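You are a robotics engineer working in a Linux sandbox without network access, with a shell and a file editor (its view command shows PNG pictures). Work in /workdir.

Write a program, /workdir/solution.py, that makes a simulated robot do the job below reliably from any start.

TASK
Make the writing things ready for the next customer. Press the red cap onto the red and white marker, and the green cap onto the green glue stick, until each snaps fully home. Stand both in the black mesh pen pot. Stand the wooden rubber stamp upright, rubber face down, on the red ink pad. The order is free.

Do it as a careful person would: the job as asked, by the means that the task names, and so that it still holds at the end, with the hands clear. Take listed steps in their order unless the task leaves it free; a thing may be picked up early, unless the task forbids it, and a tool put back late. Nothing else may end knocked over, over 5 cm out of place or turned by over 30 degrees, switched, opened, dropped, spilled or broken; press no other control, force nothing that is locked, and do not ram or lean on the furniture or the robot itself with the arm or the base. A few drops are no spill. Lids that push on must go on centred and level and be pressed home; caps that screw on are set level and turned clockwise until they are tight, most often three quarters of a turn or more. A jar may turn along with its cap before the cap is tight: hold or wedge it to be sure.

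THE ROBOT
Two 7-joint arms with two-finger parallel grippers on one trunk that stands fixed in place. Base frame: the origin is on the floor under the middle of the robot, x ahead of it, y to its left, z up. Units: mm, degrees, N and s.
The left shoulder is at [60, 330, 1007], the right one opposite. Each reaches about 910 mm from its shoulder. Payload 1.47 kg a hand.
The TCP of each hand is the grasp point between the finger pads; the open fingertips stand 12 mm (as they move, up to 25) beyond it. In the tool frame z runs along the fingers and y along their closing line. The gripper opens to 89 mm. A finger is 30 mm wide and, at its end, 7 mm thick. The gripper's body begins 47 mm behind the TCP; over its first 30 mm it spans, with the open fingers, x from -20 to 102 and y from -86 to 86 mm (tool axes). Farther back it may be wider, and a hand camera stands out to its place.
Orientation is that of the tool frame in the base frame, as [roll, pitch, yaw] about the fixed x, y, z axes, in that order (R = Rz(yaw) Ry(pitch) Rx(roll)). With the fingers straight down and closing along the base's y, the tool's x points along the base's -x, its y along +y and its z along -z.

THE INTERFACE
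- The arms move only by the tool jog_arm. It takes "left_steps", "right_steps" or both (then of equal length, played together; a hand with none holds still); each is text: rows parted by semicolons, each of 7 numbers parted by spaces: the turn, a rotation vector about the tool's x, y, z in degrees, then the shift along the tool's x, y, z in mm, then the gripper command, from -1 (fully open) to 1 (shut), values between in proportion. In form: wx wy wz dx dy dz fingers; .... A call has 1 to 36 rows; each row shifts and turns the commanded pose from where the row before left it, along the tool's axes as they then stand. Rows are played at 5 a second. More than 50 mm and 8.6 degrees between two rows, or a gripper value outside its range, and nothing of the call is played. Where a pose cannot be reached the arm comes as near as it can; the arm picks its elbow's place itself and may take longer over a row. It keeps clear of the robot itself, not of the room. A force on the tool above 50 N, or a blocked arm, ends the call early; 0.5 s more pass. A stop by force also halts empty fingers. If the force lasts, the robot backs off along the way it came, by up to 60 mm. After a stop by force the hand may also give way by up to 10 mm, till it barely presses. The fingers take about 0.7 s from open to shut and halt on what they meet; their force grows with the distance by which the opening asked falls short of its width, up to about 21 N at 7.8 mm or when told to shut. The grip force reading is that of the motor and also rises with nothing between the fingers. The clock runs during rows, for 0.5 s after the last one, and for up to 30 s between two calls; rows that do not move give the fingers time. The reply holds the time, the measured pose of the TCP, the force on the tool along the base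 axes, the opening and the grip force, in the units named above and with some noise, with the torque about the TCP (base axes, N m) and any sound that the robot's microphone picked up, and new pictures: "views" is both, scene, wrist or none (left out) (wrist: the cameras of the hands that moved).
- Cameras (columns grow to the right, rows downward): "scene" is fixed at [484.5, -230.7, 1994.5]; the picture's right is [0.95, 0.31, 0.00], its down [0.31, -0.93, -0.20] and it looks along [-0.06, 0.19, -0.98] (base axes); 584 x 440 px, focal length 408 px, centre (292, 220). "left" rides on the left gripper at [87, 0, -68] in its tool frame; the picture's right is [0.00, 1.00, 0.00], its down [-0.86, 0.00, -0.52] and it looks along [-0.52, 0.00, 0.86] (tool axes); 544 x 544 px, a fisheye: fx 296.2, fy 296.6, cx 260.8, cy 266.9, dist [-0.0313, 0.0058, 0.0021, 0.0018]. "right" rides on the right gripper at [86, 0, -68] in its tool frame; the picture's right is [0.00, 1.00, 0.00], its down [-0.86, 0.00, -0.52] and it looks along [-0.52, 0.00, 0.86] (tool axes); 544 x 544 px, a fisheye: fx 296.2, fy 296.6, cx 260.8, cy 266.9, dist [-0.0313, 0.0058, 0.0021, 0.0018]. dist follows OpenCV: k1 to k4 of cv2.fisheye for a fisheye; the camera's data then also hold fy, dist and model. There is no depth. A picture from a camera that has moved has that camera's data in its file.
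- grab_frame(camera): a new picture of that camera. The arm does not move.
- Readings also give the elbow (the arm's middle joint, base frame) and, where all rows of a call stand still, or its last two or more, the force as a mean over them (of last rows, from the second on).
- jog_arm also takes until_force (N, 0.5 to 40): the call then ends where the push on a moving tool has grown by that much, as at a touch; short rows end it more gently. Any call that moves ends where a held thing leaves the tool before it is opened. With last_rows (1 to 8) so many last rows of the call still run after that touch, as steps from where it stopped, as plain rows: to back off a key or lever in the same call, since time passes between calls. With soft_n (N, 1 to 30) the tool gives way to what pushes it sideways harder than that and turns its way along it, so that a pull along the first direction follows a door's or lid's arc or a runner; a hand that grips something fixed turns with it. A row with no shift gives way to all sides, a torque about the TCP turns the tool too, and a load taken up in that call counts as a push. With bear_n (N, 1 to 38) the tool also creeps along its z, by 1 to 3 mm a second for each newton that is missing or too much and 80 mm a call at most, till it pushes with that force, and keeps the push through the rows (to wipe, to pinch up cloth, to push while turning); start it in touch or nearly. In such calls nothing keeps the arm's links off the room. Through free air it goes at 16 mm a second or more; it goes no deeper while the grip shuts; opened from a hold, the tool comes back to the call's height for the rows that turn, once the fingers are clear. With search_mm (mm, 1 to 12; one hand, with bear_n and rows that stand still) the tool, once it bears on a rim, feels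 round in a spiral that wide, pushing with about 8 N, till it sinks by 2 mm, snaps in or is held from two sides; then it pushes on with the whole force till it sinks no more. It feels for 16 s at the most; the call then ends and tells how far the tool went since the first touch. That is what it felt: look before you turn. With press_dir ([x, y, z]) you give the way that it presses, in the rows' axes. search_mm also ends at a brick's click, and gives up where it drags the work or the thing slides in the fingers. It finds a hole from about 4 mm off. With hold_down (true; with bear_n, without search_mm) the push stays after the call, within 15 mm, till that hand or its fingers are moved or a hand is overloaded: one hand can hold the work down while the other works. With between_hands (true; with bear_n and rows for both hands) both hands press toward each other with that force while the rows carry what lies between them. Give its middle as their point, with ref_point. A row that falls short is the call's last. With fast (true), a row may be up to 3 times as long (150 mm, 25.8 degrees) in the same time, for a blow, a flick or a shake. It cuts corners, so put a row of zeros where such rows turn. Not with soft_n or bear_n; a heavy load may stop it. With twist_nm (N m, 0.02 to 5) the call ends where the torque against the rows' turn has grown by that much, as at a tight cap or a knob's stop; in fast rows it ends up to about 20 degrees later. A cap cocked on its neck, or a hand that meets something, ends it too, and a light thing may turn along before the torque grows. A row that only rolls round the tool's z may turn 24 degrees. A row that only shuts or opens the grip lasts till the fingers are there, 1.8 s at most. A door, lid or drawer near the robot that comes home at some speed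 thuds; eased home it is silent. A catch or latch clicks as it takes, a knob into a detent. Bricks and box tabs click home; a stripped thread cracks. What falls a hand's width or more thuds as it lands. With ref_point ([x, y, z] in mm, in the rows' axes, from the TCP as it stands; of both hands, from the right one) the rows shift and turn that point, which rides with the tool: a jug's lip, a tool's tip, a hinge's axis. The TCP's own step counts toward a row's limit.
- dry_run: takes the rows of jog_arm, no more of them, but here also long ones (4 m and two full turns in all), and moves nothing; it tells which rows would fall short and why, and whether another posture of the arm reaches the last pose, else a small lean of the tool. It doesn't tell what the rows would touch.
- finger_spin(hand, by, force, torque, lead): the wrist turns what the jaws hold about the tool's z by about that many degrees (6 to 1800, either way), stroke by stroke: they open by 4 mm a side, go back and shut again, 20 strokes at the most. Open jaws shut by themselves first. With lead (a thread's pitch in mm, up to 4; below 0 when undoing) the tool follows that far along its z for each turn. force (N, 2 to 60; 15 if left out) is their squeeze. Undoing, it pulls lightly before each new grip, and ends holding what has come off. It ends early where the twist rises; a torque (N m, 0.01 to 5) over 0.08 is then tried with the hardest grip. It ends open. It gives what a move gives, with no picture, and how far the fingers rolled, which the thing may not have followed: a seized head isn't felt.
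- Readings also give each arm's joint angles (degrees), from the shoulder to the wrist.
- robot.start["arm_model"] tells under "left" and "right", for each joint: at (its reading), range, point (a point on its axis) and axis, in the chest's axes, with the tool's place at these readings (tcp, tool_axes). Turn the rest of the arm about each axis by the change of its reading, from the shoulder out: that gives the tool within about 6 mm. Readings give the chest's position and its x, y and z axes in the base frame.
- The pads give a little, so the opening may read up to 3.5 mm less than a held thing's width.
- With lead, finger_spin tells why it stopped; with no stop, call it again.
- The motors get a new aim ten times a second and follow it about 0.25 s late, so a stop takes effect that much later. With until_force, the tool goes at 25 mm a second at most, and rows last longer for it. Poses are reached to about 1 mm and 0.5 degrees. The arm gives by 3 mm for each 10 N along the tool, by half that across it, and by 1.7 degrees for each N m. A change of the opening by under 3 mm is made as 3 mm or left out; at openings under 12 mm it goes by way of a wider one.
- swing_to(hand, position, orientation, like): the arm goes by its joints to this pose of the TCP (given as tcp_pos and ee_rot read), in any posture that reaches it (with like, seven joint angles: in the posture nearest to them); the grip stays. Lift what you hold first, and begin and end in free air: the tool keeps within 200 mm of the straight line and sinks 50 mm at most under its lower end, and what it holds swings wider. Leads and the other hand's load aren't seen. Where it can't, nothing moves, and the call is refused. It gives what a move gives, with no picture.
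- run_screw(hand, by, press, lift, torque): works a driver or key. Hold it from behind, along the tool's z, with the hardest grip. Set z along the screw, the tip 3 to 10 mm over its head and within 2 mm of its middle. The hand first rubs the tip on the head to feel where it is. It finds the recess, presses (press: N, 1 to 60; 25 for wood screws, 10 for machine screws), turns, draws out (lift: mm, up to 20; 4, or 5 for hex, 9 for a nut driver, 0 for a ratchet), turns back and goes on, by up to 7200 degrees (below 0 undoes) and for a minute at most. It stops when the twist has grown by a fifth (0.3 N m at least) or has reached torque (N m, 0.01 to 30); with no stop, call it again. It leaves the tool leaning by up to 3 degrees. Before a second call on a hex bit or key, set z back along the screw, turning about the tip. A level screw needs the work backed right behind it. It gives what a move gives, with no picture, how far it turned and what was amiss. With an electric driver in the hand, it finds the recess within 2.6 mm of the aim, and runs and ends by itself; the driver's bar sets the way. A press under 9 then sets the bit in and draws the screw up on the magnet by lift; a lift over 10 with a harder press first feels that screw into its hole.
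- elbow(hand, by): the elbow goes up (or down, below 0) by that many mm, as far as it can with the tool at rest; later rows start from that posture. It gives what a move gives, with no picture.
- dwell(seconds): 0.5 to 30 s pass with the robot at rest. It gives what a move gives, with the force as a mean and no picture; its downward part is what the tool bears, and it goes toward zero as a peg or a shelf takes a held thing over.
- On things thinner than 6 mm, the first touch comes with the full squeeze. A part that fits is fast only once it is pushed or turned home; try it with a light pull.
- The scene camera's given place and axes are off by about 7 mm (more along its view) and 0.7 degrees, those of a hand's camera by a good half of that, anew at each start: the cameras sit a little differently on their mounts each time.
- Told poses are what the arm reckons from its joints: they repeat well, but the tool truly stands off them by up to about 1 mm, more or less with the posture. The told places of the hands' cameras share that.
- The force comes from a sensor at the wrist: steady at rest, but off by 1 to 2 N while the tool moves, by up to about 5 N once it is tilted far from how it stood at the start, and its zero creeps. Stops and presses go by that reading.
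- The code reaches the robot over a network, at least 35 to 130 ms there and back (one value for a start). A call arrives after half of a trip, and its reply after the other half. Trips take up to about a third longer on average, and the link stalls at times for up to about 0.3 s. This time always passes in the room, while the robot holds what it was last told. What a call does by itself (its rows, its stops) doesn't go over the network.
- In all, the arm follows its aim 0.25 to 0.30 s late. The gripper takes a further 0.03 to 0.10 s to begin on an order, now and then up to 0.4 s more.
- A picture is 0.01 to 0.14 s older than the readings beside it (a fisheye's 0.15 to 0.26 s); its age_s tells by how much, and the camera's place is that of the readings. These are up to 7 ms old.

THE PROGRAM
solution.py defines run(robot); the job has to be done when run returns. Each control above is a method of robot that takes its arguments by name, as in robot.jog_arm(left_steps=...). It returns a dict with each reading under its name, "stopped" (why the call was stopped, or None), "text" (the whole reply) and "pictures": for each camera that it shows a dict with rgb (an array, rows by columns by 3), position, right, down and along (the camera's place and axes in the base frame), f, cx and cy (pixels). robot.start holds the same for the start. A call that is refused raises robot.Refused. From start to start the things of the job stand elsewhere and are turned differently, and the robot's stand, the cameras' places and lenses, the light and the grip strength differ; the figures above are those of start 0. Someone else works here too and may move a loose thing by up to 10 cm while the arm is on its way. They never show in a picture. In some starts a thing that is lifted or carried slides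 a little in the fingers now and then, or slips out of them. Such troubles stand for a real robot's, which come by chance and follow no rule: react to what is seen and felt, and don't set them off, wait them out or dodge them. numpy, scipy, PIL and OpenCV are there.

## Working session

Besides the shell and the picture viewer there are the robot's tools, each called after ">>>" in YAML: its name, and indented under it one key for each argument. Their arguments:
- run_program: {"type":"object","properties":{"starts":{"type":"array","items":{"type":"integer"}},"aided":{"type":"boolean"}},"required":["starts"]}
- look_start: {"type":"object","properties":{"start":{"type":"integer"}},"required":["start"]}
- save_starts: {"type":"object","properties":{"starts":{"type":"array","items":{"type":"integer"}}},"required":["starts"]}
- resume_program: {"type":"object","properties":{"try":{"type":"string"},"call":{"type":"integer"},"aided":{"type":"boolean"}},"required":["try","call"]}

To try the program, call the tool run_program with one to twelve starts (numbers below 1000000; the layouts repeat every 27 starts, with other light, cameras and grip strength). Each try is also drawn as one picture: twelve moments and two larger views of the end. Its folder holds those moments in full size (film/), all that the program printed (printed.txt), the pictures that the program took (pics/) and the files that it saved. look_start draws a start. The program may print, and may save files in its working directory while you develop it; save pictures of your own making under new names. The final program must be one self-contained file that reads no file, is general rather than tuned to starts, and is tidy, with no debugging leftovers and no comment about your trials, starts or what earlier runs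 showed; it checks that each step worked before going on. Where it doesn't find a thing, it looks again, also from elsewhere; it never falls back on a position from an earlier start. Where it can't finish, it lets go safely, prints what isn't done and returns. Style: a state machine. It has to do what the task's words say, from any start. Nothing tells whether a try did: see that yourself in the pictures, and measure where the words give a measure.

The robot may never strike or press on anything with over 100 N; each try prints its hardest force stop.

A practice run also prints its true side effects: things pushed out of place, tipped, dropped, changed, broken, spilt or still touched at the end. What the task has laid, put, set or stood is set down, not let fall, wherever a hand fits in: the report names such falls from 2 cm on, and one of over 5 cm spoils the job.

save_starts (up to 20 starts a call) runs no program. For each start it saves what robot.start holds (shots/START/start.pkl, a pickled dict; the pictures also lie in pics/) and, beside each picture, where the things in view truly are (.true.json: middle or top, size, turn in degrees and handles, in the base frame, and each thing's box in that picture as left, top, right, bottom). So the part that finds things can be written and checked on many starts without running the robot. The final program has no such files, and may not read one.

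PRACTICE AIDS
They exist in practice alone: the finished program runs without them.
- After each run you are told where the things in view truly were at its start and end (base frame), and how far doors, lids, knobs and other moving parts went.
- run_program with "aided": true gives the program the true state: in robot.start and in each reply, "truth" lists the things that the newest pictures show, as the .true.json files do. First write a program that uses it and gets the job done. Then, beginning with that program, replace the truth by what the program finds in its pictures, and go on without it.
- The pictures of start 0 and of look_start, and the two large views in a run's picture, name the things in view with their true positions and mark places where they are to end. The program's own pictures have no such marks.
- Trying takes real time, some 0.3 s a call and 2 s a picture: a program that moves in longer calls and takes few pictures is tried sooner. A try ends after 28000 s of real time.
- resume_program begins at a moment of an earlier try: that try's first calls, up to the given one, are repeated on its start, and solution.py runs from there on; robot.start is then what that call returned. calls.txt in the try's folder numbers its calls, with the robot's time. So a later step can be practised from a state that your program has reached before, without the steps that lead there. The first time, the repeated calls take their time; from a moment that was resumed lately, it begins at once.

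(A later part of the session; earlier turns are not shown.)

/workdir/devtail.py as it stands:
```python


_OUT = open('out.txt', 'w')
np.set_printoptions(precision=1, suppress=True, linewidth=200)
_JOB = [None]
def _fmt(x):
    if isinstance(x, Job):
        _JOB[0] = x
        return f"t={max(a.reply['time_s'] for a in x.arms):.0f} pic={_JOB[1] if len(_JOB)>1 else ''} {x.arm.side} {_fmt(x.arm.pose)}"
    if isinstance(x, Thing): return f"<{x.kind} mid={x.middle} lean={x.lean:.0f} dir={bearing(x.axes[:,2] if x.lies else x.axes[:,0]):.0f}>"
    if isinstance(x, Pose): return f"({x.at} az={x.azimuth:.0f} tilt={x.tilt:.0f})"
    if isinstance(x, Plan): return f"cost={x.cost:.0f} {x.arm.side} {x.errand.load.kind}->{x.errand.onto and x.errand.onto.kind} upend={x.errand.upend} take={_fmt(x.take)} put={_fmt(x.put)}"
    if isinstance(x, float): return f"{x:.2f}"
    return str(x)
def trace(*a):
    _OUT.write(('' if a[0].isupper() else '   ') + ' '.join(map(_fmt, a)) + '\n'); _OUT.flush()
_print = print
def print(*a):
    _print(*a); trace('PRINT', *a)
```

```bash
cd /workdir && wc -l src/*.py solution.py && cat build.sh && cat src/a_motion.py
```

```text
   304 src/a_motion.py
   229 src/b_shapes.py
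   279 src/c_sight.py
   278 src/d_room.py
   478 src/e_job.py
  1587 solution.py
  3155 total
#!/bin/bash
# usage: build.sh dev|final [extra.py]
cd /workdir
if [ "$1" = final ]; then cat src/*.py | grep -v '# DEV$' > solution.py; else cat src/*.py devtail.py $2 > solution.py; fi
python -c "import ast;ast.parse(open('solution.py').read())"; wc -l solution.py
import contextlib
import copy
import functools
import itertools
from collections import Counter, namedtuple
from dataclasses import dataclass, replace
from enum import Enum, auto

import cv2
import numpy as np
from scipy import ndimage
from scipy.spatial import ConvexHull, cKDTree
from scipy.spatial.transform import Rotation

UP = np.array([0.0, 0.0, 1.0])


class Retry(Exception):
    """A step did not work; the job goes on from a fresh look."""


# --------------------------------------------------------------------------
# Geometry
# --------------------------------------------------------------------------

def wrap(angle, period=360.0):
    return (angle + period / 2) % period - period / 2


def unit(v):
    return v / np.maximum(np.linalg.norm(v, axis=-1, keepdims=True), 1e-9)


def heading(azimuth):
    a = np.radians(azimuth)
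    return np.array([np.cos(a), np.sin(a), 0.0])


def bearing(v):
    return float(np.degrees(np.arctan2(v[1], v[0])))


def gap(a, b):
    """Distance between two points, seen from above."""
    return float(np.hypot(a[0] - b[0], a[1] - b[1]))


def turn(rotvec):
    """Rotation matrix of a rotation vector in degrees."""
    return cv2.Rodrigues(np.radians(np.asarray(rotvec, float)))[0]


@dataclass(frozen=True)
class Pose:
    """A tool pose whose closing line is level.

    The camera sits on the side that `azimuth` names, and the fingers lean
    that way by `tilt` from straight down.
    """
    at: np.ndarray
    azimuth: float
    tilt: float

    @property
    def axes(self):
        ahead = heading(self.azimuth)
        c, s = np.cos(np.radians(self.tilt)), np.sin(np.radians(self.tilt))
        across = np.array([ahead[1], -ahead[0], 0.0])
        return np.column_stack([c * ahead + s * UP, across, s * ahead - c * UP])

    def moved(self, shift):
        return replace(self, at=self.at + shift)

    def raised(self, height):
        return self.moved(height * UP)

    def towards(self, other, part):
        return Pose(self.at + part * (other.at - self.at),
                    self.azimuth + part * (other.azimuth - self.azimuth),
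                    self.tilt + part * (other.tilt - self.tilt))


def subdivide(path, mm, degrees):
    """The poses after the first of a path, in steps no larger than given."""
    poses = []
    for a, b in zip(path, path[1:]):
        angle = np.hypot(b.azimuth - a.azimuth, b.tilt - a.tilt)
        steps = max(np.linalg.norm(b.at - a.at) / mm, angle / degrees)
        count = int(np.ceil(steps - 1e-6))
        poses += [a.towards(b, (i + 1) / count) for i in range(count)]
    return poses


# --------------------------------------------------------------------------
# The arms
# --------------------------------------------------------------------------

WIDE_OPEN = 89.0
FINGER_HALF_WIDTH = 15.0
WRIST_BEHIND, WRIST_ASIDE = 247.0, 76.0
UPPER_ARM, FOREARM = 298.0, 351.0
WRIST_NEAR, WRIST_FAR = 200.0, 636.0
MAX_ROLL = 150.0
MAX_ROWS = 36


def fingertip(opening):
    """How far the fingertips stand beyond the TCP at this opening."""
    return float(np.interp(opening, [0, 25, 45, 65, 89], [24.5, 24.2, 22.5, 19, 12]))


@functools.lru_cache(maxsize=None)
def gripper_spheres(opening):
    """The gripper as spheres (x, y, z, radius) in the tool frame."""
    tip, half = fingertip(opening), opening / 2
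    knuckle = np.interp(opening, [0, 45, 89], [-44, -52, -70])
    spheres = [(93, 0, -81, 21), (55, 0, -110, 10), (-45, 0, -90, 19), (-45, 0, -112, 19),
               (0, 0, -69, 22), (0, 0, -175, 42), (0, 0, -215, 44), (0, 0, -255, 46)]
    for s in (-1, 1):
        spheres += [(x, s * (half + 3.5), tip - 3.5, 3.5) for x in (-12, -4, 4, 12)]
        spheres += [(x, s * (half + 6.5), tip - z, 7.5) for x in (-8, 8) for z in (15, 27, 39)]
        spheres += [(0, s * (half + 13 + 31 * k), (1 - k) * (tip - 45) + k * knuckle, 9)
                    for k in (0, 0.33, 0.67, 1)]
        spheres += [(x, s * y, -57, 10) for x in (-12, 12) for y in (14, 42)]
        spheres += [(0, s * 30, -69, 22), (0, s * 22, -100, 30), (0, s * 14, -135, 37)]
    return np.array(spheres, float)


class Arm:
    """One arm: its readings, its commanded pose and its moves."""

    def __init__(self, robot, side):
        self.robot, self.side = robot, side
        self.reply = robot.start
        model = robot.start["arm_model"][side]
        chest = np.array(robot.start["chest axes"], float).T
        self.shoulder = chest @ model["point"][0] + robot.start["chest position"]
        self.outward = np.sign(self.shoulder[1])
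        self.asked_opening = WIDE_OPEN
        self.heard = ""
        roll = model["at"][-1] * model["axis"][-1][2]
        self._adopt_reading(self.radial(self.frame[0]) + roll)

    # Readings

    @property
    def frame(self):
        """Measured position and axes of the tool."""
        angles = self.reply[self.side + "_ee_rot"]
        return (np.array(self.reply[self.side + "_tcp_pos"], float),
                Rotation.from_euler("xyz", angles, degrees=True).as_matrix())

    @property
    def opening(self):
        return self.reply[self.side + "_grip_width"]

    @property
    def force(self):
        now = self.reply[self.side + "_contact_force"]
        return np.array(self.reply.get(self.side + "_mean force", now), float)

    def _adopt_reading(self, near_azimuth):
        """Take the measured pose for the commanded one."""
        at, axes = self.frame
        azimuth = near_azimuth + wrap(bearing(axes[:, 1]) + 90 - near_azimuth)
        self.pose = Pose(at, azimuth, float(np.degrees(np.arctan2(axes[2, 0], -axes[2, 2]))))
        self._axes = axes

    # Reach

    def radial(self, point):
        return bearing(point - self.shoulder)

    def facing(self, at, azimuth, tilt):
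        """A pose whose azimuth is counted the way the wrist can roll to it."""
        radial = self.radial(at)
        return Pose(np.array(at, float), radial + wrap(azimuth - radial), float(tilt))

    def wrist(self, pose):
        along = pose.axes[:, 2]
        out = heading(self.radial(pose.at))
        return pose.at - WRIST_BEHIND * along - WRIST_ASIDE * unit(out - (out @ along) * along)

    def spare_reach(self, pose):
        """How much farther the arm could stretch at this pose; below zero if it can't be there."""
        wrist, radial = self.wrist(pose) - self.shoulder, self.radial(pose.at)
        length = np.linalg.norm(wrist)
        if length < WRIST_NEAR or wrist @ heading(radial) < 70 or abs(pose.azimuth - radial) > MAX_ROLL + 5:
            return -np.inf
        return WRIST_FAR - length

    def within_reach(self, pose):
        """The pose, drawn towards the shoulder as far as the arm's length demands."""
        while (np.linalg.norm(self.wrist(pose) - self.shoulder) > WRIST_FAR
               and gap(pose.at, self.shoulder) > 300):
            pose = pose.moved(-3 * heading(self.radial(pose.at)))
        return pose

    def climb(self, pose, level):
        """Poses from this one up to a level: straight up as long as the arm reaches."""
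        top = pose.raised(max(level - pose.at[2], 0))
        return [pose, *map(self.within_reach, subdivide([pose, top], 30, 1))]

    def spheres(self, pose, in_tool):
        """Spheres that ride with the tool, and those of the arm, in the base frame."""
        wrist = self.wrist(pose)
        length = min(np.linalg.norm(wrist - self.shoulder), UPPER_ARM + FOREARM - 1)
        line = unit(wrist - self.shoulder)
        foot = (UPPER_ARM ** 2 - FOREARM ** 2 + length ** 2) / (2 * length)
        rise = np.sqrt(max(UPPER_ARM ** 2 - foot ** 2, 0.0))
        elbow = self.shoulder + foot * line + rise * unit(UP - line[2] * line)
        links = [(*(wrist + k * (elbow - wrist)), 52) for k in np.linspace(0, 1, 6)]
        hand = np.column_stack([in_tool[:, :3] @ pose.axes.T + pose.at, in_tool[:, 3]])
        return np.vstack([hand, links])

    def can_follow(self, path):
        """Whether the controller would follow this path from the present pose."""
        poses = subdivide([self.pose, *path], 400, 40)[:MAX_ROWS]
        if not poses:
            return True
        try:
            reply = self.robot.dry_run(**{self.side + "_steps": self._rows(poses)})
        except self.robot.Refused:
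            return False
        return self.side + " hand would fall short" not in reply

    # Moves

    def _rows(self, poses):
        at, axes, rows = self.pose.at, self._axes, []
        grip = np.clip(1 - 2 * self.asked_opening / WIDE_OPEN, -1, 1)
        for pose in poses:
            spin = Rotation.from_matrix(axes.T @ pose.axes).as_rotvec(degrees=True)
            rows.append(" ".join(f"{v:.3f}" for v in (*spin, *axes.T @ (pose.at - at), grip)))
            at, axes = pose.at, pose.axes
        return "; ".join(rows)

    def _play(self, poses, **options):
        """Play one row a pose; returns why the arm stopped early, or None."""
        for first in range(0, len(poses), MAX_ROWS):
            part = poses[first:first + MAX_ROWS]
            self.reply = self.robot.jog_arm(**{self.side + "_steps": self._rows(part)}, **options)
            self.heard += str(self.reply.get("heard") or "")
            stopped = self.reply["stopped"]
            if stopped:
                at = self.frame[0]
                line = subdivide([self.pose, *part], 1.0, 0.5) or [self.pose]
                nearest = min(line, key=lambda pose: self._miss(pose))
                self._adopt_reading(nearest.azimuth)
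                if np.linalg.norm(nearest.at - at) < 2.5 and "as was asked" in stopped:
                    self.pose = replace(nearest, at=nearest.at + (at[2] - nearest.at[2]) * UP)
                    self._axes = self.pose.axes
                return stopped
            self.pose, self._axes = part[-1], part[-1].axes
        return None

    def _miss(self, pose):
        """How far the tool is from a pose, a degree counting as a millimetre."""
        at, axes = self.frame
        cosine = np.clip((np.trace(axes.T @ pose.axes) - 1) / 2, -1, 1)
        return np.linalg.norm(at - pose.at) + np.degrees(np.arccos(cosine))

    def move(self, *path, step=40.0):
        """Move through free air along a path and come to rest at its end."""
        poses = subdivide([self.pose, *path], step, 7.5)
        if len(poses) > 1:
            poses.insert(0, self.pose.towards(poses[0], 0.35))
            poses.insert(-1, poses[-2].towards(poses[-1], 0.65))
        stopped = self._play(poses + [path[-1]])
        if stopped:
            raise Retry(f"the {self.side} arm stopped: {stopped}")
        if self._miss(self.pose) > 8:
            self._adopt_reading(self.pose.azimuth)
            raise Retry(f"the {self.side} arm fell short")

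    def settle(self, pose):
        """Move to a pose close by and take out what the arm misses it by."""
        self.move(pose, step=15)
        for _ in range(2):
            miss = self.frame[0] - pose.at
            if np.linalg.norm(miss) < 0.4:
                break
            self.pose = pose.moved(miss)
            self.move(pose)

    def feel_down(self, depth, force=3.0, step=3.5):
        """Go straight down until something is touched; returns whether it was."""
        poses = subdivide([self.pose, self.pose.raised(-depth)], step, 7.5)
        stopped = self._play(poses, until_force=force)
        if stopped and "as was asked" not in stopped:
            raise Retry(f"the {self.side} arm stopped: {stopped}")
        return bool(stopped)

    def push(self, shift):
        """Shift the commanded pose while the tool bears on something."""
        poses = subdivide([self.pose, self.pose.moved(shift)], 5.0, 7.5)
        stopped = self._play(poses + [poses[-1]] * 2)
        if stopped:
            raise Retry(f"the {self.side} arm stopped: {stopped}")

    def grip(self, opening):
        """Drive the fingers to an opening and give them time to get there."""
        self.asked_opening = opening
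        self._play([self.pose] * 3)
```

```bash
cd /workdir && cat src/b_shapes.py src/c_sight.py
```

```text
# --------------------------------------------------------------------------
# The things, as convex parts of one colour each
# --------------------------------------------------------------------------

COUNTER = 910.0
RED, GREEN, WOOD, BLACK, WHITE, PRINTED = range(6)


ALL_WAYS = range(0, 360, 15)
THINNEST = 0.008  # radians; what looks thinner than this is lost in a picture's blur


def lathe(*profile):
    """Corners of a round part from its (radius, height) pairs."""
    return np.array([(*(radius * heading(a))[:2], z) for radius, z in profile for a in ALL_WAYS])


def box(xs, ys, zs):
    return np.array(list(itertools.product(xs, ys, zs)), float)


class Shape:
    """Convex parts with points along their edges; the first part is the one searched for."""

    def __init__(self, *parts, spacing=3.0):
        self.colours = [colour for colour, _ in parts]
        self.corners = [corners for _, corners in parts]
        self.anchor = (self.corners[0].min(0) + self.corners[0].max(0)) / 2
        self.faces, rows = [], []
        for index, corners in enumerate(self.corners):
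            hull = ConvexHull(corners)
            self.faces.append(np.unique(hull.equations.round(6), axis=0))
            normals = hull.equations[:, :3]
            for i, k in itertools.product(range(len(normals)), range(3)):
                j = hull.neighbors[i, k]
                if j > i and normals[i] @ normals[j] < 0.9999:
                    a, b = corners[np.delete(hull.simplices[i], k)]
                    length = np.linalg.norm(b - a)
                    count = max(1, round(length / spacing))
                    rows += [(*(a + (n + 0.5) / count * (b - a)), *unit(b - a), *normals[i],
                              *normals[j], length / count, index) for n in range(count)]
        rows = np.array(rows)
        self.points, self.tangents = rows[:, 0:3], rows[:, 3:6]
        self.normals = rows[:, 6:12].reshape(-1, 2, 3)
        self.lengths, self.owners = rows[:, 12], rows[:, 13].astype(int)

    def entries(self, eye, points):
        """For each part: at what fraction of the way to each point a ray enters it."""
        result = []
        for faces in self.faces:
            start = faces[:, :3] @ eye + faces[:, 3] + 0.4
            slope = (points - eye) @ faces[:, :3].T + 1e-9
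            crossing = -start / slope
            enter = np.where(slope < 0, crossing, 0).max(axis=1)
            leave = np.where(slope > 0, crossing, np.inf).min(axis=1)
            result.append(np.where(enter < leave, enter, np.inf))
        return np.array(result)

    def outline(self, eye):
        """The visible outline: points, outward directions, the colour inside, lengths."""
        to_eye = eye - self.points
        front = np.einsum("ijk,ik->ij", self.normals, to_eye) > 0
        on = np.flatnonzero(front[:, 0] != front[:, 1])
        points, owners = self.points[on], self.owners[on]
        outward = unit(np.cross(self.tangents[on], to_eye[on]))
        outward *= np.sign(np.sum(outward * self.normals[on].sum(axis=1), axis=1))[:, None]
        entries = self.entries(eye, points)
        entries[owners, np.arange(len(on))] = np.inf
        nearest, colours = entries.min(axis=0), np.array(self.colours)
        inside = colours[owners]
        behind = np.where(np.isfinite(nearest), colours[entries.argmin(axis=0)], -1)
        keep = (nearest > 0.998) & (np.minimum(inside, WHITE) != np.minimum(behind, WHITE))
        swap = (inside >= WHITE) & (behind >= 0)
        outward[swap] *= -1
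        inside = np.where(swap, behind, inside)
        depth = np.maximum(THINNEST * np.linalg.norm(to_eye[on], axis=1, keepdims=True), 1.8)
        entries = self.entries(eye, points - depth * outward)
        keep &= np.isfinite(entries.min(axis=0)) & (colours[entries.argmin(axis=0)] == inside)
        return points[keep], outward[keep], inside[keep], self.lengths[on][keep]


def rest(height, lean=0.0, turns=(0,), spin=0.0):
    """The poses (height of the foot, axes) that make up one way of resting."""
    return [(height, Rotation.from_euler("zyz", [spin, lean, yaw], degrees=True).as_matrix())
            for yaw in turns]


@dataclass(frozen=True, eq=False)
class Kind:
    """A sort of thing. Its z axis runs from its foot to its top."""
    name: str
    shape: Shape
    length: float
    width: float
    rests: tuple = ()
    pinch: float = 0.0  # how far from its foot it is held when it stands
    waist: float = 0.0  # and when it lies

    def __repr__(self):
        return self.name


def rod(name, width, pinch, waist, *parts):
    length = max(corners[:, 2].max() for _, corners in parts)
    rests = rest(0), rest(width / 2, 90, ALL_WAYS)
    return Kind(name, Shape(*parts), length, width, rests, pinch, waist)


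def labelled_body(radius, length):
    return [(colour, lathe((radius, low), (radius, high))) for colour, low, high in
            ((WHITE, 0, 8), (PRINTED, 8, length - 9), (WHITE, length - 9, length))]


@dataclass(frozen=True, eq=False)
class Pen:
    """A stick, its cap, and the two as one."""
    stick: Kind
    cap: Kind
    capped: Kind
    shoulder: float  # the top of the body, where the cap's rim is at home
    step: float  # the top of the neck, where the rim may catch on its way


BARREL, TUBE = labelled_body(9, 90), labelled_body(12.5, 66)
MARKER = Pen(
    rod("marker", 18, 78, 62, (RED, lathe((5.2, 90), (5.2, 100))),
        (RED, lathe((2.9, 100), (2.3, 127))), *BARREL),
    rod("red cap", 18, 30, 28, (RED, lathe((9, 0), (9, 45)))),
    rod("capped marker", 18, 117, 68, (RED, lathe((9, 90), (9, 135))), *BARREL), 90, 100)
GLUE = Pen(
    rod("glue stick", 25, 54, 42, (GREEN, lathe((8.5, 66), (8.5, 76))),
        (WHITE, lathe((8, 76), (6.8, 89))), *TUBE),
    rod("green cap", 25, 22, 23, (GREEN, lathe((12.5, 0), (12.5, 31)))),
    rod("capped glue stick", 25, 89, 48, (GREEN, lathe((12.5, 66), (12.5, 97))), *TUBE), 66, 76)
PENS = GLUE, MARKER
CAPS = GLUE.cap, MARKER.cap

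PAD_TOP = 14.0
PAD = Kind("ink pad", Shape(
    (RED, box((-49, 49), (-30, 30), (12.5, PAD_TOP))),
    (BLACK, box((-55, 55), (-36, 36), (0, 12.5))),
    (BLACK, box((-55, 55), (0, 72), (-7, 0)) @ turn([30, 0, 0]).T + [0, 39, 10]), spacing=8),
    PAD_TOP, 72, (rest(0, 0, ALL_WAYS),))
STAMP = Kind("stamp", Shape(
    (WOOD, lathe((7, 42), (12, 53), (15.5, 60), (15.5, 65), (13, 71), (7, 75.5), (1, 76.5))),
    (WOOD, lathe((9, 21), (7, 42))),
    (WOOD, box((-30, 30), (-14, 14), (6, 21))), spacing=4), 78, 31,
    (rest(0, 0, ALL_WAYS[:12]), rest(PAD_TOP, 0, ALL_WAYS[:12]),
     rest(14, 88, ALL_WAYS, 90), rest(33, 108, ALL_WAYS)), 61, 62)

POT_FLOOR = 4.0
POT = Kind("pen pot", Shape((BLACK, lathe((40, 0), (40, 98))), spacing=5), 98, 80, (rest(0),))
IN_POT = rest(POT_FLOOR), rest(POT_FLOOR + 4, 14, ALL_WAYS[::2]), rest(POT_FLOOR + 5, 27, ALL_WAYS[::2])

FINGERS = Kind("open fingers", Shape(*[
    (BLACK, box((-half, half), (s * inner, s * outer), (-26, tip))) for s in (-1, 1)
    for half, inner, outer, tip in ((14.2, 44.4, 46.4, 10.2), (15, 46.4, 52, 10.6), (15, 52, 53.3, -6))],
    spacing=2), 0, WIDE_OPEN)


def gripper_blocks(opening):
    """Corners of the blocks that hide the room from the hand's camera, in the tool frame."""
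    tip, half = fingertip(opening) - 1, opening / 2
    blocks = [box((-20, 20), (-40, 40), (-200, -50))]
    for s in (-1, 1):
        blocks.append(box((-15, 15), (s * half, s * (half + 9)), (tip - 42, tip)))
        blocks.append(np.vstack([box((-15, 15), (s * (half + 2), s * (half + 16)), (tip - 55, tip - 40)),
                                 box((-15, 15), (s * 45, s * 74), (-110, tip / 2 - 56))]))
    return blocks


@dataclass(frozen=True, eq=False)
class Thing:
    """A thing at a place."""
    kind: Kind
    foot: np.ndarray
    axes: np.ndarray

    def placed(self, points):
        return points @ self.axes.T + self.foot

    def local(self, points):
        return (points - self.foot) @ self.axes

    def point(self, height):
        """The point on the axis at this distance from the foot."""
        return self.foot + height * self.axes[:, 2]

    def moved(self, shift, rotvec=(0, 0, 0), pivot=None):
        spin, pivot = turn(rotvec), self.foot if pivot is None else pivot
        return Thing(self.kind, pivot + spin @ (self.foot - pivot) + shift, spin @ self.axes)

    def seen_from(self, at, axes):
        """The thing in the coordinates of a tool frame."""
        return Thing(self.kind, (self.foot - at) @ axes, axes.T @ self.axes)

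    def carried_to(self, at, axes):
        """A thing given in tool coordinates, with the tool at this frame."""
        return Thing(self.kind, at + axes @ self.foot, axes @ self.axes)

    def reversed(self):
        """The thing end for end."""
        return Thing(self.kind, self.point(self.kind.length), self.axes * [1, -1, -1])

    @property
    def surface(self):
        return self.placed(self.kind.shape.points)

    @property
    def middle(self):
        return self.point(self.kind.length / 2)

    @property
    def anchor(self):
        return self.placed(self.kind.shape.anchor)

    @property
    def lean(self):
        return float(np.degrees(np.arccos(np.clip(self.axes[2, 2], -1, 1))))

    @property
    def stands(self):
        return self.lean < 45

    @property
    def lies(self):
        return 45 <= self.lean <= 135


# --------------------------------------------------------------------------
# Sight
# --------------------------------------------------------------------------

def ramp(values, zero, one):
    return np.clip((values - zero) / (one - zero), 0, 1)


class View:
    """A hand camera's picture, with its colours sorted and the gripper masked out."""

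    def __init__(self, picture, tool, opening, mount_error):
        self.lens = {key: picture[key] for key in ("f", "fy", "cx", "cy", "dist")}
        self.tool, self.opening = tool, opening
        self.eye = np.array(picture["position"], float) + tool[1] @ mount_error
        self.axes = np.array([picture[key] for key in ("right", "down", "along")], float)
        self.open = self._mask(picture["rgb"])
        rgb = cv2.GaussianBlur(picture["rgb"].astype(np.float32), (0, 0), 0.7)
        sample = rgb[self.open > 0][::7]
        bright = sample.min(axis=1)
        rgb /= np.median(sample[bright >= np.percentile(bright, 70)], axis=0)
        hue, chroma, value = cv2.split(cv2.cvtColor(rgb, cv2.COLOR_RGB2HSV))
        chroma = chroma * value
        vivid = chroma / (value + 0.08)
        self.rgb = np.uint8(np.clip(rgb * 200, 0, 255))
        self.tints = np.uint8(255 * np.dstack([
            ramp(abs(wrap(hue + 3)), 20, 12) * ramp(vivid, 0.20, 0.40),
            ramp(abs(wrap(hue - 138)), 26, 16) * ramp(vivid, 0.14, 0.30),
            ramp(abs(wrap(hue - 29)), 15, 9) * ramp(vivid, 0.22, 0.36),
            ramp(value, 0.70, 0.45) * ramp(chroma, 0.16, 0.10)]))
        rough = cv2.morphologyEx(cv2.GaussianBlur(value, (0, 0), 1), cv2.MORPH_GRADIENT, np.ones((5, 5)))
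        self.plain = (value > 0.72) & (chroma < 0.07) & (rough < 0.07) & (self.open > 0)

    def _mask(self, rgb):
        """Where the picture shows the room."""
        rows, columns = np.indices(rgb.shape[:2])
        mask = np.uint8(np.hypot(columns - self.lens["cx"], rows - self.lens["cy"]) < 300)
        at, axes = self.tool
        for corners in gripper_blocks(self.opening):
            between = np.vstack([corners[:, None] + k * (corners - corners[:, None])
                                 for k in (0, 0.25, 0.5)]).reshape(-1, 3)
            hull = cv2.convexHull(np.int32(self.project(between @ axes.T + at).round()))
            cv2.fillConvexPoly(mask, hull, 0)
        return cv2.erode(mask, np.ones((5, 5), np.uint8), borderValue=0)

    def unmasked(self):
        """The same picture, for what lies on or between the fingers."""
        view = copy.copy(self)
        view.open = np.ones_like(self.open)
        return view

    def project(self, points):
        local = (points - self.eye) @ self.axes.T
        aside = np.maximum(np.hypot(local[..., 0], local[..., 1]), 1e-9)
        angle = np.minimum(np.arctan2(aside, local[..., 2]), 1.5)
        bent = angle * np.polyval([*self.lens["dist"][::-1], 1], angle ** 2)
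        return (local[..., :2] * (bent / aside)[..., None] * [self.lens["f"], self.lens["fy"]]
                + [self.lens["cx"], self.lens["cy"]])

    @staticmethod
    def read(image, pixels):
        """The image's values at these pixels (nearest ones; those outside take the border's)."""
        columns = np.clip(np.rint(pixels[..., 0]).astype(int), 0, image.shape[1] - 1)
        rows = np.clip(np.rint(pixels[..., 1]).astype(int), 0, image.shape[0] - 1)
        return image[rows, columns]

    def sees(self, points):
        return self.read(self.open, self.project(points)) > 0

    def outline(self, thing, others=()):
        """The thing's outline in this picture, less what other things hide."""
        points, outward, colours, lengths = thing.kind.shape.outline(thing.local(self.eye))
        points, outward = thing.placed(points), outward @ thing.axes.T
        free = np.ones(len(points), bool)
        for other in others:
            if other.kind is not POT:
                entries = other.kind.shape.entries(other.local(self.eye), other.local(points))
                free &= entries.min(axis=0) > 1
        points, outward = points[free], outward[free]
        pixels = self.project(points)
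        step = self.project(points + 0.1 * outward) - pixels
        scale = np.linalg.norm(step, axis=1) * 10
        return Outline(points, outward, colours[free], lengths[free], pixels, unit(step), scale)

    def evidence(self, line, shifts=np.zeros((1, 2)), slack=0.0):
        """How well the outline is borne out at each shift (0 to 1), and what part is in view."""
        pixels = line.pixels + shifts[:, None]
        depth = np.maximum(1.3 * line.scale[:, None], 1) + slack
        inner, outer = pixels - depth * line.normals, pixels + (depth + 1.5) * line.normals
        weights = line.lengths * (self.read(self.open, inner) > 0)

        def mean(values, which, prior):
            return ((values * weights[:, which]).sum(axis=1) + prior) / (weights[:, which].sum(axis=1) + 1)

        tinted, pale, white = line.colours < WHITE, line.colours >= WHITE, line.colours == WHITE
        each = slice(None), np.arange(tinted.sum()), line.colours[tinted]
        fall = (self.read(self.tints, inner[:, tinted])[each].astype(float)
                - self.read(self.tints, outer[:, tinted])[each])
        score = mean(ramp(fall, 0, 160), tinted, 0)
        if pale.any():
            green = self.rgb[..., 1]
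            step = abs(self.read(green, inner[:, pale]).astype(float) - self.read(green, outer[:, pale]))
            stain = self.read(self.tints, (inner - line.normals)[:, white])[..., :BLACK].max(axis=2)
            score *= (0.65 + 0.35 * mean(ramp(step, 4, 14), pale, 0.5)) * mean(1 - stain / 255, white, 1) ** 2
        return score, weights[:, tinted].sum(axis=1) / (line.lengths[tinted].sum() + 1e-6)

    def edge_offsets(self, line, reach):
        """How far outside each outline point the true edge lies (pixels), and how sure that is."""
        steps = np.arange(-reach - 3, reach + 3.1, 0.5)
        across = np.float32(line.pixels[:, None] + steps[:, None] * line.normals[:, None])
        each = np.arange(len(across))
        tint = cv2.remap(self.tints, across, None, cv2.INTER_LINEAR)[each, :, np.minimum(line.colours, BLACK)] / 255
        fall = -ndimage.gaussian_filter1d(tint, 1.5, order=1, axis=1)[:, 6:-6]
        best = np.argmax(fall * np.exp(-(steps[6:-6] / reach) ** 2), axis=1)
        around = best[:, None] + np.arange(13)
        rgb = cv2.remap(self.rgb, across, None, cv2.INTER_LINEAR)[each[:, None], around].astype(float)
        contrast = rgb[:, 2:4].mean(axis=1) - rgb[:, -3:].mean(axis=1)
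        share = np.einsum("ijk,ik->ij", rgb - rgb[:, -3:].mean(axis=1, keepdims=True), contrast)
        share = np.clip(share / (np.sum(contrast ** 2, axis=1, keepdims=True) + 1), 0, 1)
        offsets = steps[best + 3] + 0.5 * (share[:, 3:].sum(axis=1) - 0.5)
        return offsets, ramp(fall[each, best], 0.03, 0.12) * (line.colours < WHITE)


class Outline(namedtuple("Outline", "points outward colours lengths pixels normals scale")):
    """Points on an outline, in space and in a picture; scale is in pixels a millimetre."""

    @property
    def size(self):
        """The length of its coloured stretches in pixels."""
        return float(np.sum(self.lengths * self.scale * (self.colours < WHITE)))


def freedoms(shifts=(), turns=()):
    """Rows of (shift, turn): the ways in which a fit may move a thing, each by its usual amount."""
    return np.array([[*s, 0, 0, 0] for s in shifts] + [[0, 0, 0, *t] for t in turns], float)


ON_COUNTER = freedoms([(15, 0, 0), (0, 15, 0)], [(0, 0, 15)])
NUDGES = np.array(list(itertools.product((0, -1.5, 1.5), repeat=2)))
TILE = 16
MOUTH_DARK = 62.0


def fit(thing, views, ways=ON_COUNTER, others=(), pivot=None, reach=6.0):
    """Move the thing until its outline lies on the edges in the pictures."""
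    amounts = np.zeros(len(ways))
    pivot = thing.anchor if pivot is None else pivot
    moved = thing
    for window in np.geomspace(reach, 2.0, 8):
        normal, right = np.eye(len(ways)), -amounts
        centre = pivot + amounts @ ways[:, :3]
        for view in views:
            line = view.outline(moved, others)
            if not len(line.points):
                continue
            offsets, sure = view.edge_offsets(line, np.ceil(window))
            sure = sure * view.read(view.open, line.pixels - 2 * line.normals)
            twist = np.radians(np.cross(line.points - centre, line.outward))
            rows = np.hstack([line.outward, twist]) @ ways.T * line.scale[:, None]
            weights = sure * np.minimum(line.lengths * line.scale / 5, 1) / (1 + (3 * offsets / window) ** 2)
            normal = normal + rows.T @ (weights[:, None] * rows)
            right = right + rows.T @ (weights * offsets)
        amounts = amounts + np.linalg.solve(normal, right)
        moved = thing.moved(amounts @ ways[:, :3], amounts @ ways[:, 3:], pivot)
    return moved


def match(thing, views, others=()):
    """How well the pictures bear a thing out, from 0 to 1; None if they don't show its place."""
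    total = weight = 0.0
    for view in views:
        line = view.outline(thing, others)
        if line.size > 10:
            score, seen = view.evidence(line, NUDGES if len(views) > 1 else NUDGES[:1])
            best = np.argmax(score * (seen > 0.35))
            share = (seen[best] > 0.35) * seen[best] * line.size
            total, weight = total + share * score[best], weight + share
    return total / weight if weight else None


def best_of(things, views, others=()):
    """The best match among these things, and that thing."""
    return max(((match(thing, views, others) or 0.0, thing) for thing in things),
               key=lambda pair: pair[0], default=(0.0, None))


def grid(area, spacing):
    """Points on the counter in an area (x0, x1, y0, y1)."""
    xs, ys = np.meshgrid(np.arange(*area[:2], spacing), np.arange(*area[2:], spacing), indexing="ij")
    return np.dstack([xs, ys, np.full(xs.shape, COUNTER)])


def around(point, radius):
    return point[0] - radius, point[0] + radius, point[1] - radius, point[1] + radius


def search(kind, views, area, rests=None, others=()):
    """The best match of a thing anywhere in an area of the counter, and the thing there."""
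    cells = grid(area, 3.0)
    spread = [cv2.dilate(view.tints[..., kind.shape.colours[0]], np.ones((7, 7))) for view in views]
    guesses = []
    for poses in rests or kind.rests:
        things = [Thing(kind, height * UP, axes) for height, axes in poses]
        anchors = cells + things[0].anchor[2] * UP
        pixels = [view.project(anchors) for view in views]
        seen = np.array([view.read(view.open, p) for view, p in zip(views, pixels)]) > 0
        tinted = np.array([View.read(tint, p) for tint, p in zip(spread, pixels)]) > 128
        votes = np.sum(seen & tinted, axis=0)
        likely = (votes >= 2) & (votes >= 0.4 * seen.sum(axis=0))
        found = []
        for i, j in np.unique(np.argwhere(likely) // TILE, axis=0):
            tile = np.s_[max(i * TILE - 1, 0):(i + 1) * TILE + 1, max(j * TILE - 1, 0):(j + 1) * TILE + 1]
            found.append(best_in_tile(things, views, anchors[tile], likely[tile]))
        guesses += [thing for _, thing in sorted(found, key=lambda f: -f[0])[:3]]
    return best_of([fit(thing, views, others=others) for thing in guesses], views, others)


def best_in_tile(things, views, anchors, likely):
    """Try each of these poses with its anchor in each likely cell of a small tile."""
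    middle = anchors[likely].mean(axis=0)
    views = [view for view in views if view.sees(middle)]
    shifts = [view.project(anchors[likely]) - view.project(middle) for view in views]
    best = (0.0, things[0].moved(middle - things[0].anchor))
    for thing in things:
        thing = thing.moved(middle - thing.anchor)
        total, weight = np.zeros(likely.shape), 1e-6
        for view, shift in zip(views, shifts):
            line = view.outline(thing)
            if not line.size:
                continue
            scores = np.zeros(likely.shape)
            scores[likely] = view.evidence(line, shift, max(0.0, np.mean(line.scale) - 1))[0]
            total += line.size * (scores + ndimage.maximum_filter(scores, 3)) / 2
            weight += line.size
        cell = np.unravel_index(np.argmax(total), total.shape)
        if total[cell] / weight > best[0]:
            best = (total[cell] / weight, thing.moved(anchors[cell] - middle))
    return best


def mouth_first(cap, views):
    """The cap with its foot at its open end, which looks dark."""
    darkness = []
    for end in (cap, cap.reversed()):
        values = [view.read(view.rgb, view.project(end.foot)).max() for view in views
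                  if view.sees(end.foot) and unit(end.foot - view.eye) @ end.axes[:, 2] > 0.4]
        darkness.append(MOUTH_DARK - np.median(values) if values else 0.0)
    return cap.reversed() if darkness[1] > darkness[0] else cap


class Camera:
    """A hand's camera. It sits a little off its stated place; the open fingers show by how much."""

    def __init__(self, arm):
        self.arm = arm
        self.error, self.certainty = np.zeros(3), 0.36

    def shoot(self):
        arm = self.arm
        arm.reply = arm.robot.dwell(seconds=0.5)
        shot = arm.robot.grab_frame(camera=arm.side)["pictures"][arm.side], arm.frame, arm.opening
        if arm.opening > WIDE_OPEN - 2:
            self._calibrate(View(*shot, np.zeros(3)).unmasked())
        return shot

    def view(self, shot=None):
        return View(*(shot or self.shoot()), self.error)

    def _calibrate(self, view):
        at, axes = view.tool
        fingers = Thing(FINGERS, at, axes)
        for reach in (40, 5):
            fingers = fit(fingers, [view], freedoms(5 * axes.T), reach=reach)
        offsets, sure = view.edge_offsets(view.outline(fingers), 2)
        certainty = np.mean(sure * (abs(offsets) < 1))
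        if certainty > self.certainty:
            self.error, self.certainty = (at - fingers.foot) @ axes, certainty
```

```bash
cd /workdir && cat src/d_room.py
```

```text
# --------------------------------------------------------------------------
# The room
# --------------------------------------------------------------------------

WORK_AREA = (200, 1050, -680, 620)
TRAVEL_LEVEL = COUNTER + 190


class Room:
    """Where the counter is bare, and what stands on it besides the things of the job."""

    SPACING = 8.0

    def __init__(self, views, things):
        cells = grid(WORK_AREA, self.SPACING)
        seen, plain = self._votes(views, cells)
        bare = (plain >= 2) & (plain >= 0.6 * seen)
        counter = np.zeros(bare.shape, np.uint8)
        inner = cv2.findNonZero(np.uint8(ndimage.binary_opening(bare, iterations=2)))
        if inner is not None:
            cv2.fillConvexPoly(counter, cv2.convexHull(inner), 1)
        known = np.zeros(bare.shape, bool)
        for thing in things:
            known |= cKDTree(thing.surface[:, :2]).query(cells[..., :2])[0] < max(25, thing.kind.width / 2)
        margin = self._depth((bare | known) & (counter > 0))
        self.spots = [(spot, room) for spot, room in
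                      zip(cells[::3, ::3].reshape(-1, 3), margin[::3, ::3].ravel()) if room >= 40]

        column = (plain < 0.5 * seen) & ~known & ndimage.binary_erosion(counter)
        tallest, clutter = 20 + 3 * self._depth(column), [np.zeros((1, 3))]
        for height in range(10, 250, 10):
            seen, plain = self._votes(views, cells + height * UP)
            column &= (plain == 0) & (seen >= 2) & (tallest >= height)
            clutter.append(cells[column] + height * UP)
        self.clutter = cKDTree(np.vstack(clutter))

    @staticmethod
    def _votes(views, points):
        """How many pictures show each point, and how many show bare counter through it."""
        pixels = [view.project(points) for view in views]
        return (np.sum([view.read(view.open, p) for view, p in zip(views, pixels)], axis=0),
                np.sum([view.read(view.plain, p) for view, p in zip(views, pixels)], axis=0))

    def _depth(self, mask):
        return ndimage.distance_transform_edt(np.pad(mask, 1))[1:-1, 1:-1] * self.SPACING


class Obstacles:
    """What a hand and its load have to keep clear of."""

    def __init__(self, room, things):
        self.clutter = room.clutter
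        self.things = cKDTree(np.vstack([np.zeros((1, 3)), *(thing.surface for thing in things)]))

    def clearances(self, arm, poses, in_tool):
        """Least distances along these poses to the job's things, the clutter and the counter."""
        spheres = np.vstack([arm.spheres(pose, in_tool) for pose in poses])
        centres, radii = spheres[:, :3], spheres[:, 3]
        return (*(np.min(tree.query(centres, distance_upper_bound=90)[0] - radii)
                  for tree in (self.things, self.clutter)), np.min(centres[:, 2] - radii) - COUNTER)

    def cost(self, arm, poses, opening, least):
        """How awkward it is for the hand to stand at these poses; infinite if it can't."""
        spare = min(arm.spare_reach(pose) for pose in poses)
        if spare < 0:
            return np.inf
        things, clutter, counter = self.clearances(arm, poses, gripper_spheres(opening))
        if things < least or counter < 0:
            return np.inf
        return (3 * max(20 - things, 0) + max(15 - clutter, 0) + 0.5 * max(25 - spare, 0)
                + 0.05 * abs(poses[0].azimuth - arm.radial(poses[0].at)))

    def route(self, arm, start, goal, in_tool, lowest):
        """The way up from the start and the way down to the goal that pass over everything."""
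        best, best_room = None, -np.inf
        for level in lowest + np.arange(0, 200, 20):
            up, down = arm.climb(start, level), arm.climb(goal, level)[::-1]
            across = [up[-1], *subdivide([up[-1], down[0]], 15, 6)]
            things, clutter, counter = self.clearances(arm, across, in_tool)
            room = min(things, clutter + 10, counter)
            if room > best_room + 2:
                best, best_room = (up, down), room
            if room >= 20:
                break
        return best


# --------------------------------------------------------------------------
# Plans
# --------------------------------------------------------------------------

ROLLS = range(-150, 151, 15)
TILTS = 0, 12, 24, 36, 48, 58, 66
PAD_MIDDLE = np.array([0.0, 0.0, 12.0])
HANDY = 550.0  # how far from its shoulder a hand works well with the fingers straight down


def aim(point, in_tool, pose):
    """The pose, moved so that a point given in tool coordinates lies on a point in the room."""
    return replace(pose, at=point - pose.axes @ in_tool)


def low_grip(kind, tilt):
    """Where a lying thing's axis crosses the pads when they all but touch the counter."""
    c, s = np.cos(np.radians(tilt)), np.sin(np.radians(tilt))
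    height = kind.width / 2 - 1.6
    x = min(height / (2 * s + 1e-6) - FINGER_HALF_WIDTH, 0.0)
    return np.array([x, 0.0, fingertip(kind.width) - (height - (x + FINGER_HALF_WIDTH) * s) / c])


def lift_off(thing, pose):
    """How far the hand has to rise for its fingertips to be well above a thing."""
    return max(50.0, thing.surface[:, 2].max() - pose.at[2] + 45)


def set_at(held, spot, azimuth, tilt):
    """The pose at which a held thing rests on a spot."""
    pose = Pose(np.zeros(3), azimuth, tilt)
    thing = held.carried_to(pose.at, pose.axes)
    lowest = min(thing.surface[:, 2].min(), thing.foot[2])
    return pose.moved(spot - [*thing.middle[:2], lowest])


def holds(arm, thing, upend):
    """Ways to take a thing: its poses at each tilt, with the tilt at which to set it down.

    With `upend`, a lying thing is to end standing and one on its head lying.
    """
    kind = thing.kind

    def facing(azimuths, tilt, height, in_tool):
        return [aim(thing.point(height), in_tool, arm.facing(thing.foot, a, tilt)) for a in azimuths]

    all_round = arm.radial(thing.foot) + np.array(ROLLS)
    footward = bearing(-thing.axes[:, 2])
    if thing.lies and upend:
        return [(facing([footward], t, kind.waist, low_grip(kind, t)), t - thing.lean) for t in (45, 60)]
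    if thing.lies:
        return [(facing([footward, footward + 180], t, kind.waist, low_grip(kind, t)), t) for t in (0, 20, 40)]
    if upend:
        return [(facing(all_round, t - 90, kind.length - kind.waist, low_grip(kind, t)), t) for t in (60, 50)]
    height = kind.pinch if thing.stands else kind.length - kind.pinch
    return [(facing(all_round, t, height, PAD_MIDDLE), t) for t in TILTS]


@dataclass(frozen=True)
class Errand:
    """To carry a load to one of some spots, given with their costs, on or in another thing or not."""
    load: Thing
    spots: list
    onto: Thing = None
    upend: bool = False

    @property
    def pen(self):
        """The pen that this errand caps, if any."""
        return next((pen for pen in PENS if self.onto and self.onto.kind is pen.stick), None)

    @property
    def opening(self):
        """The opening with which the fingers go round the load."""
        return self.load.kind.width + 24

    @property
    def release(self):
        return self.load.kind.width + (24 if self.onto is None or self.onto.kind is PAD else 11)

    def rise(self, spot):
        """How far above its spot the load is clear of what it goes on or in."""
        return 22 + (self.onto.surface[:, 2].max() - spot[2] if self.onto else 10)


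Plan = namedtuple("Plan", "cost arm errand take put spot")


class Planner:
    """Finds the hand, the hold and the spot that make an errand easiest."""

    def __init__(self, arms, room, things):
        self.arms, self.room, self.things = arms, room, things

    def obstacles(self, *without):
        return Obstacles(self.room, [thing for kind, thing in self.things.items() if kind not in without])

    def free_spots(self, thing, partner):
        """Bare spots from which one hand can bring this thing and its partner together."""
        others = self.obstacles(thing.kind).things
        spots = []
        for spot, margin in self.room.spots:
            room = others.query(spot + 10 * UP)[0]
            stretch = min(3 * max(gap(arm.shoulder, spot) - HANDY, 0)
                          + max(gap(arm.shoulder, partner.foot) - HANDY - 60, 0) for arm in self.arms)
            if room >= 45 and stretch < 200:
                spots.append((0.1 * gap(spot, thing.middle) + 0.3 * stretch
                              + 0.5 * max(100 - room, 0) + max(65 - margin, 0), spot))
        return sorted(spots, key=lambda pair: pair[0])[:40]

    def pot_spots(self, pen):
        """Spots on the pot's floor that leave room for the other pen."""
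        pot, spots = self.things[POT], []
        inside = [thing.surface for thing in self.things.values() if is_in(thing, pot) and thing is not pot]
        for azimuth in range(0, 360, 30):
            spot = pot.point(POT_FLOOR) + (9 if pen is GLUE else 21) * heading(azimuth)
            room = min((np.hypot(*(points - spot).T[:2]).min() for points in inside), default=30)
            spots.append((-3 * min(room - pen.capped.width / 2, 10), spot))
        return spots

    def takes(self, arm, thing, upend, least):
        """The easiest take at each tilt: cost, pose and the tilt for setting down."""
        obstacles, found = self.obstacles(thing.kind), []
        for poses, tilt in holds(arm, thing, upend):
            costs = [obstacles.cost(arm, [pose, pose.raised(25), pose.raised(lift_off(thing, pose))],
                                    thing.kind.width + 24, least) for pose in poses]
            if min(costs) < np.inf:
                found.append((min(costs) + (0 if upend else 0.5 * tilt), poses[np.argmin(costs)], tilt))
        return found

    def seating(self, arm, pen, stick, azimuth):
        """Cost and poses for closing the pads on cap and body from two sides, and pressing."""
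        obstacles = self.obstacles(pen.stick, pen.cap, pen.capped)
        first = Pose(stick.foot + (pen.shoulder + 14) * UP, azimuth, 0.0)
        options = []
        for roll in (-90, 90):
            sweep = subdivide([first, replace(first, azimuth=azimuth + roll)], 10, 22.5)
            poses = [first, sweep[-1], sweep[-1].raised(pen.cap.length + 40)]
            options.append((obstacles.cost(arm, sweep[::-1] + poses, pen.cap.width + 12, 2), poses))
        return min(options, key=lambda pair: pair[0])

    def plans(self, errand, least):
        """All workable plans for an errand, the easiest first."""
        plans = []
        for arm in self.arms:
            for cost, take, tilt in self.takes(arm, errand.load, errand.upend, least):
                if errand.pen and tilt > 24:
                    continue
                held = errand.load.seen_from(take.at, take.axes)
                plans += [Plan(cost + more, arm, errand, take, put, spot)
                          for more, put, spot in self._puts(arm, errand, held, tilt, least)]
        return sorted(plans, key=lambda plan: plan.cost)

    def _puts(self, arm, errand, held, tilt, least):
        onto, pen = errand.onto and errand.onto.kind, errand.pen
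        obstacles = self.obstacles(held.kind, onto if pen else None)
        for (cost, spot), roll in itertools.product(errand.spots, ROLLS[::1 if errand.onto else 2]):
            put = set_at(held, spot, arm.radial(spot) + roll, tilt)
            thing = held.carried_to(put.at, put.axes)
            above = put.raised(max(errand.rise(spot), 0 if pen else lift_off(thing, put)))
            cost += obstacles.cost(arm, [put, put.raised(20), above], errand.release,
                                   0 if onto is POT else least)
            if cost == np.inf:
                continue
            if pen:
                cost += self.seating(arm, pen, errand.onto, put.azimuth)[0]
            elif onto is PAD:
                askew = abs(wrap(bearing(thing.axes[:, 0]) - bearing(errand.onto.axes[:, 0]), 180))
                cost += 0.4 * max(askew - 10, 0)
            elif thing.lies:
                cost += self._cost_to_stand(thing, obstacles)
            if cost < np.inf:
                yield cost, put, spot

    def _cost_to_stand(self, thing, obstacles):
        """How awkward it will be to take a lying thing so as to stand it up."""
        if obstacles.things.query(thing.surface[::10])[0].min() < 25:
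            return np.inf
        return min(obstacles.cost(arm, [poses[0], poses[0].raised(50)], thing.kind.width + 24, 12)
                   for arm in self.arms for poses, _ in holds(arm, thing, True))


def is_in(thing, pot):
    return thing.stands and gap(thing.foot, pot.foot) < POT.width / 2 - 3


def is_on(stamp, pad):
    x, y, z = pad.local(stamp.foot)
    return stamp.lean < 10 and abs(x) < 16 and abs(y) < 12 and abs(z - PAD_TOP) < 5
```

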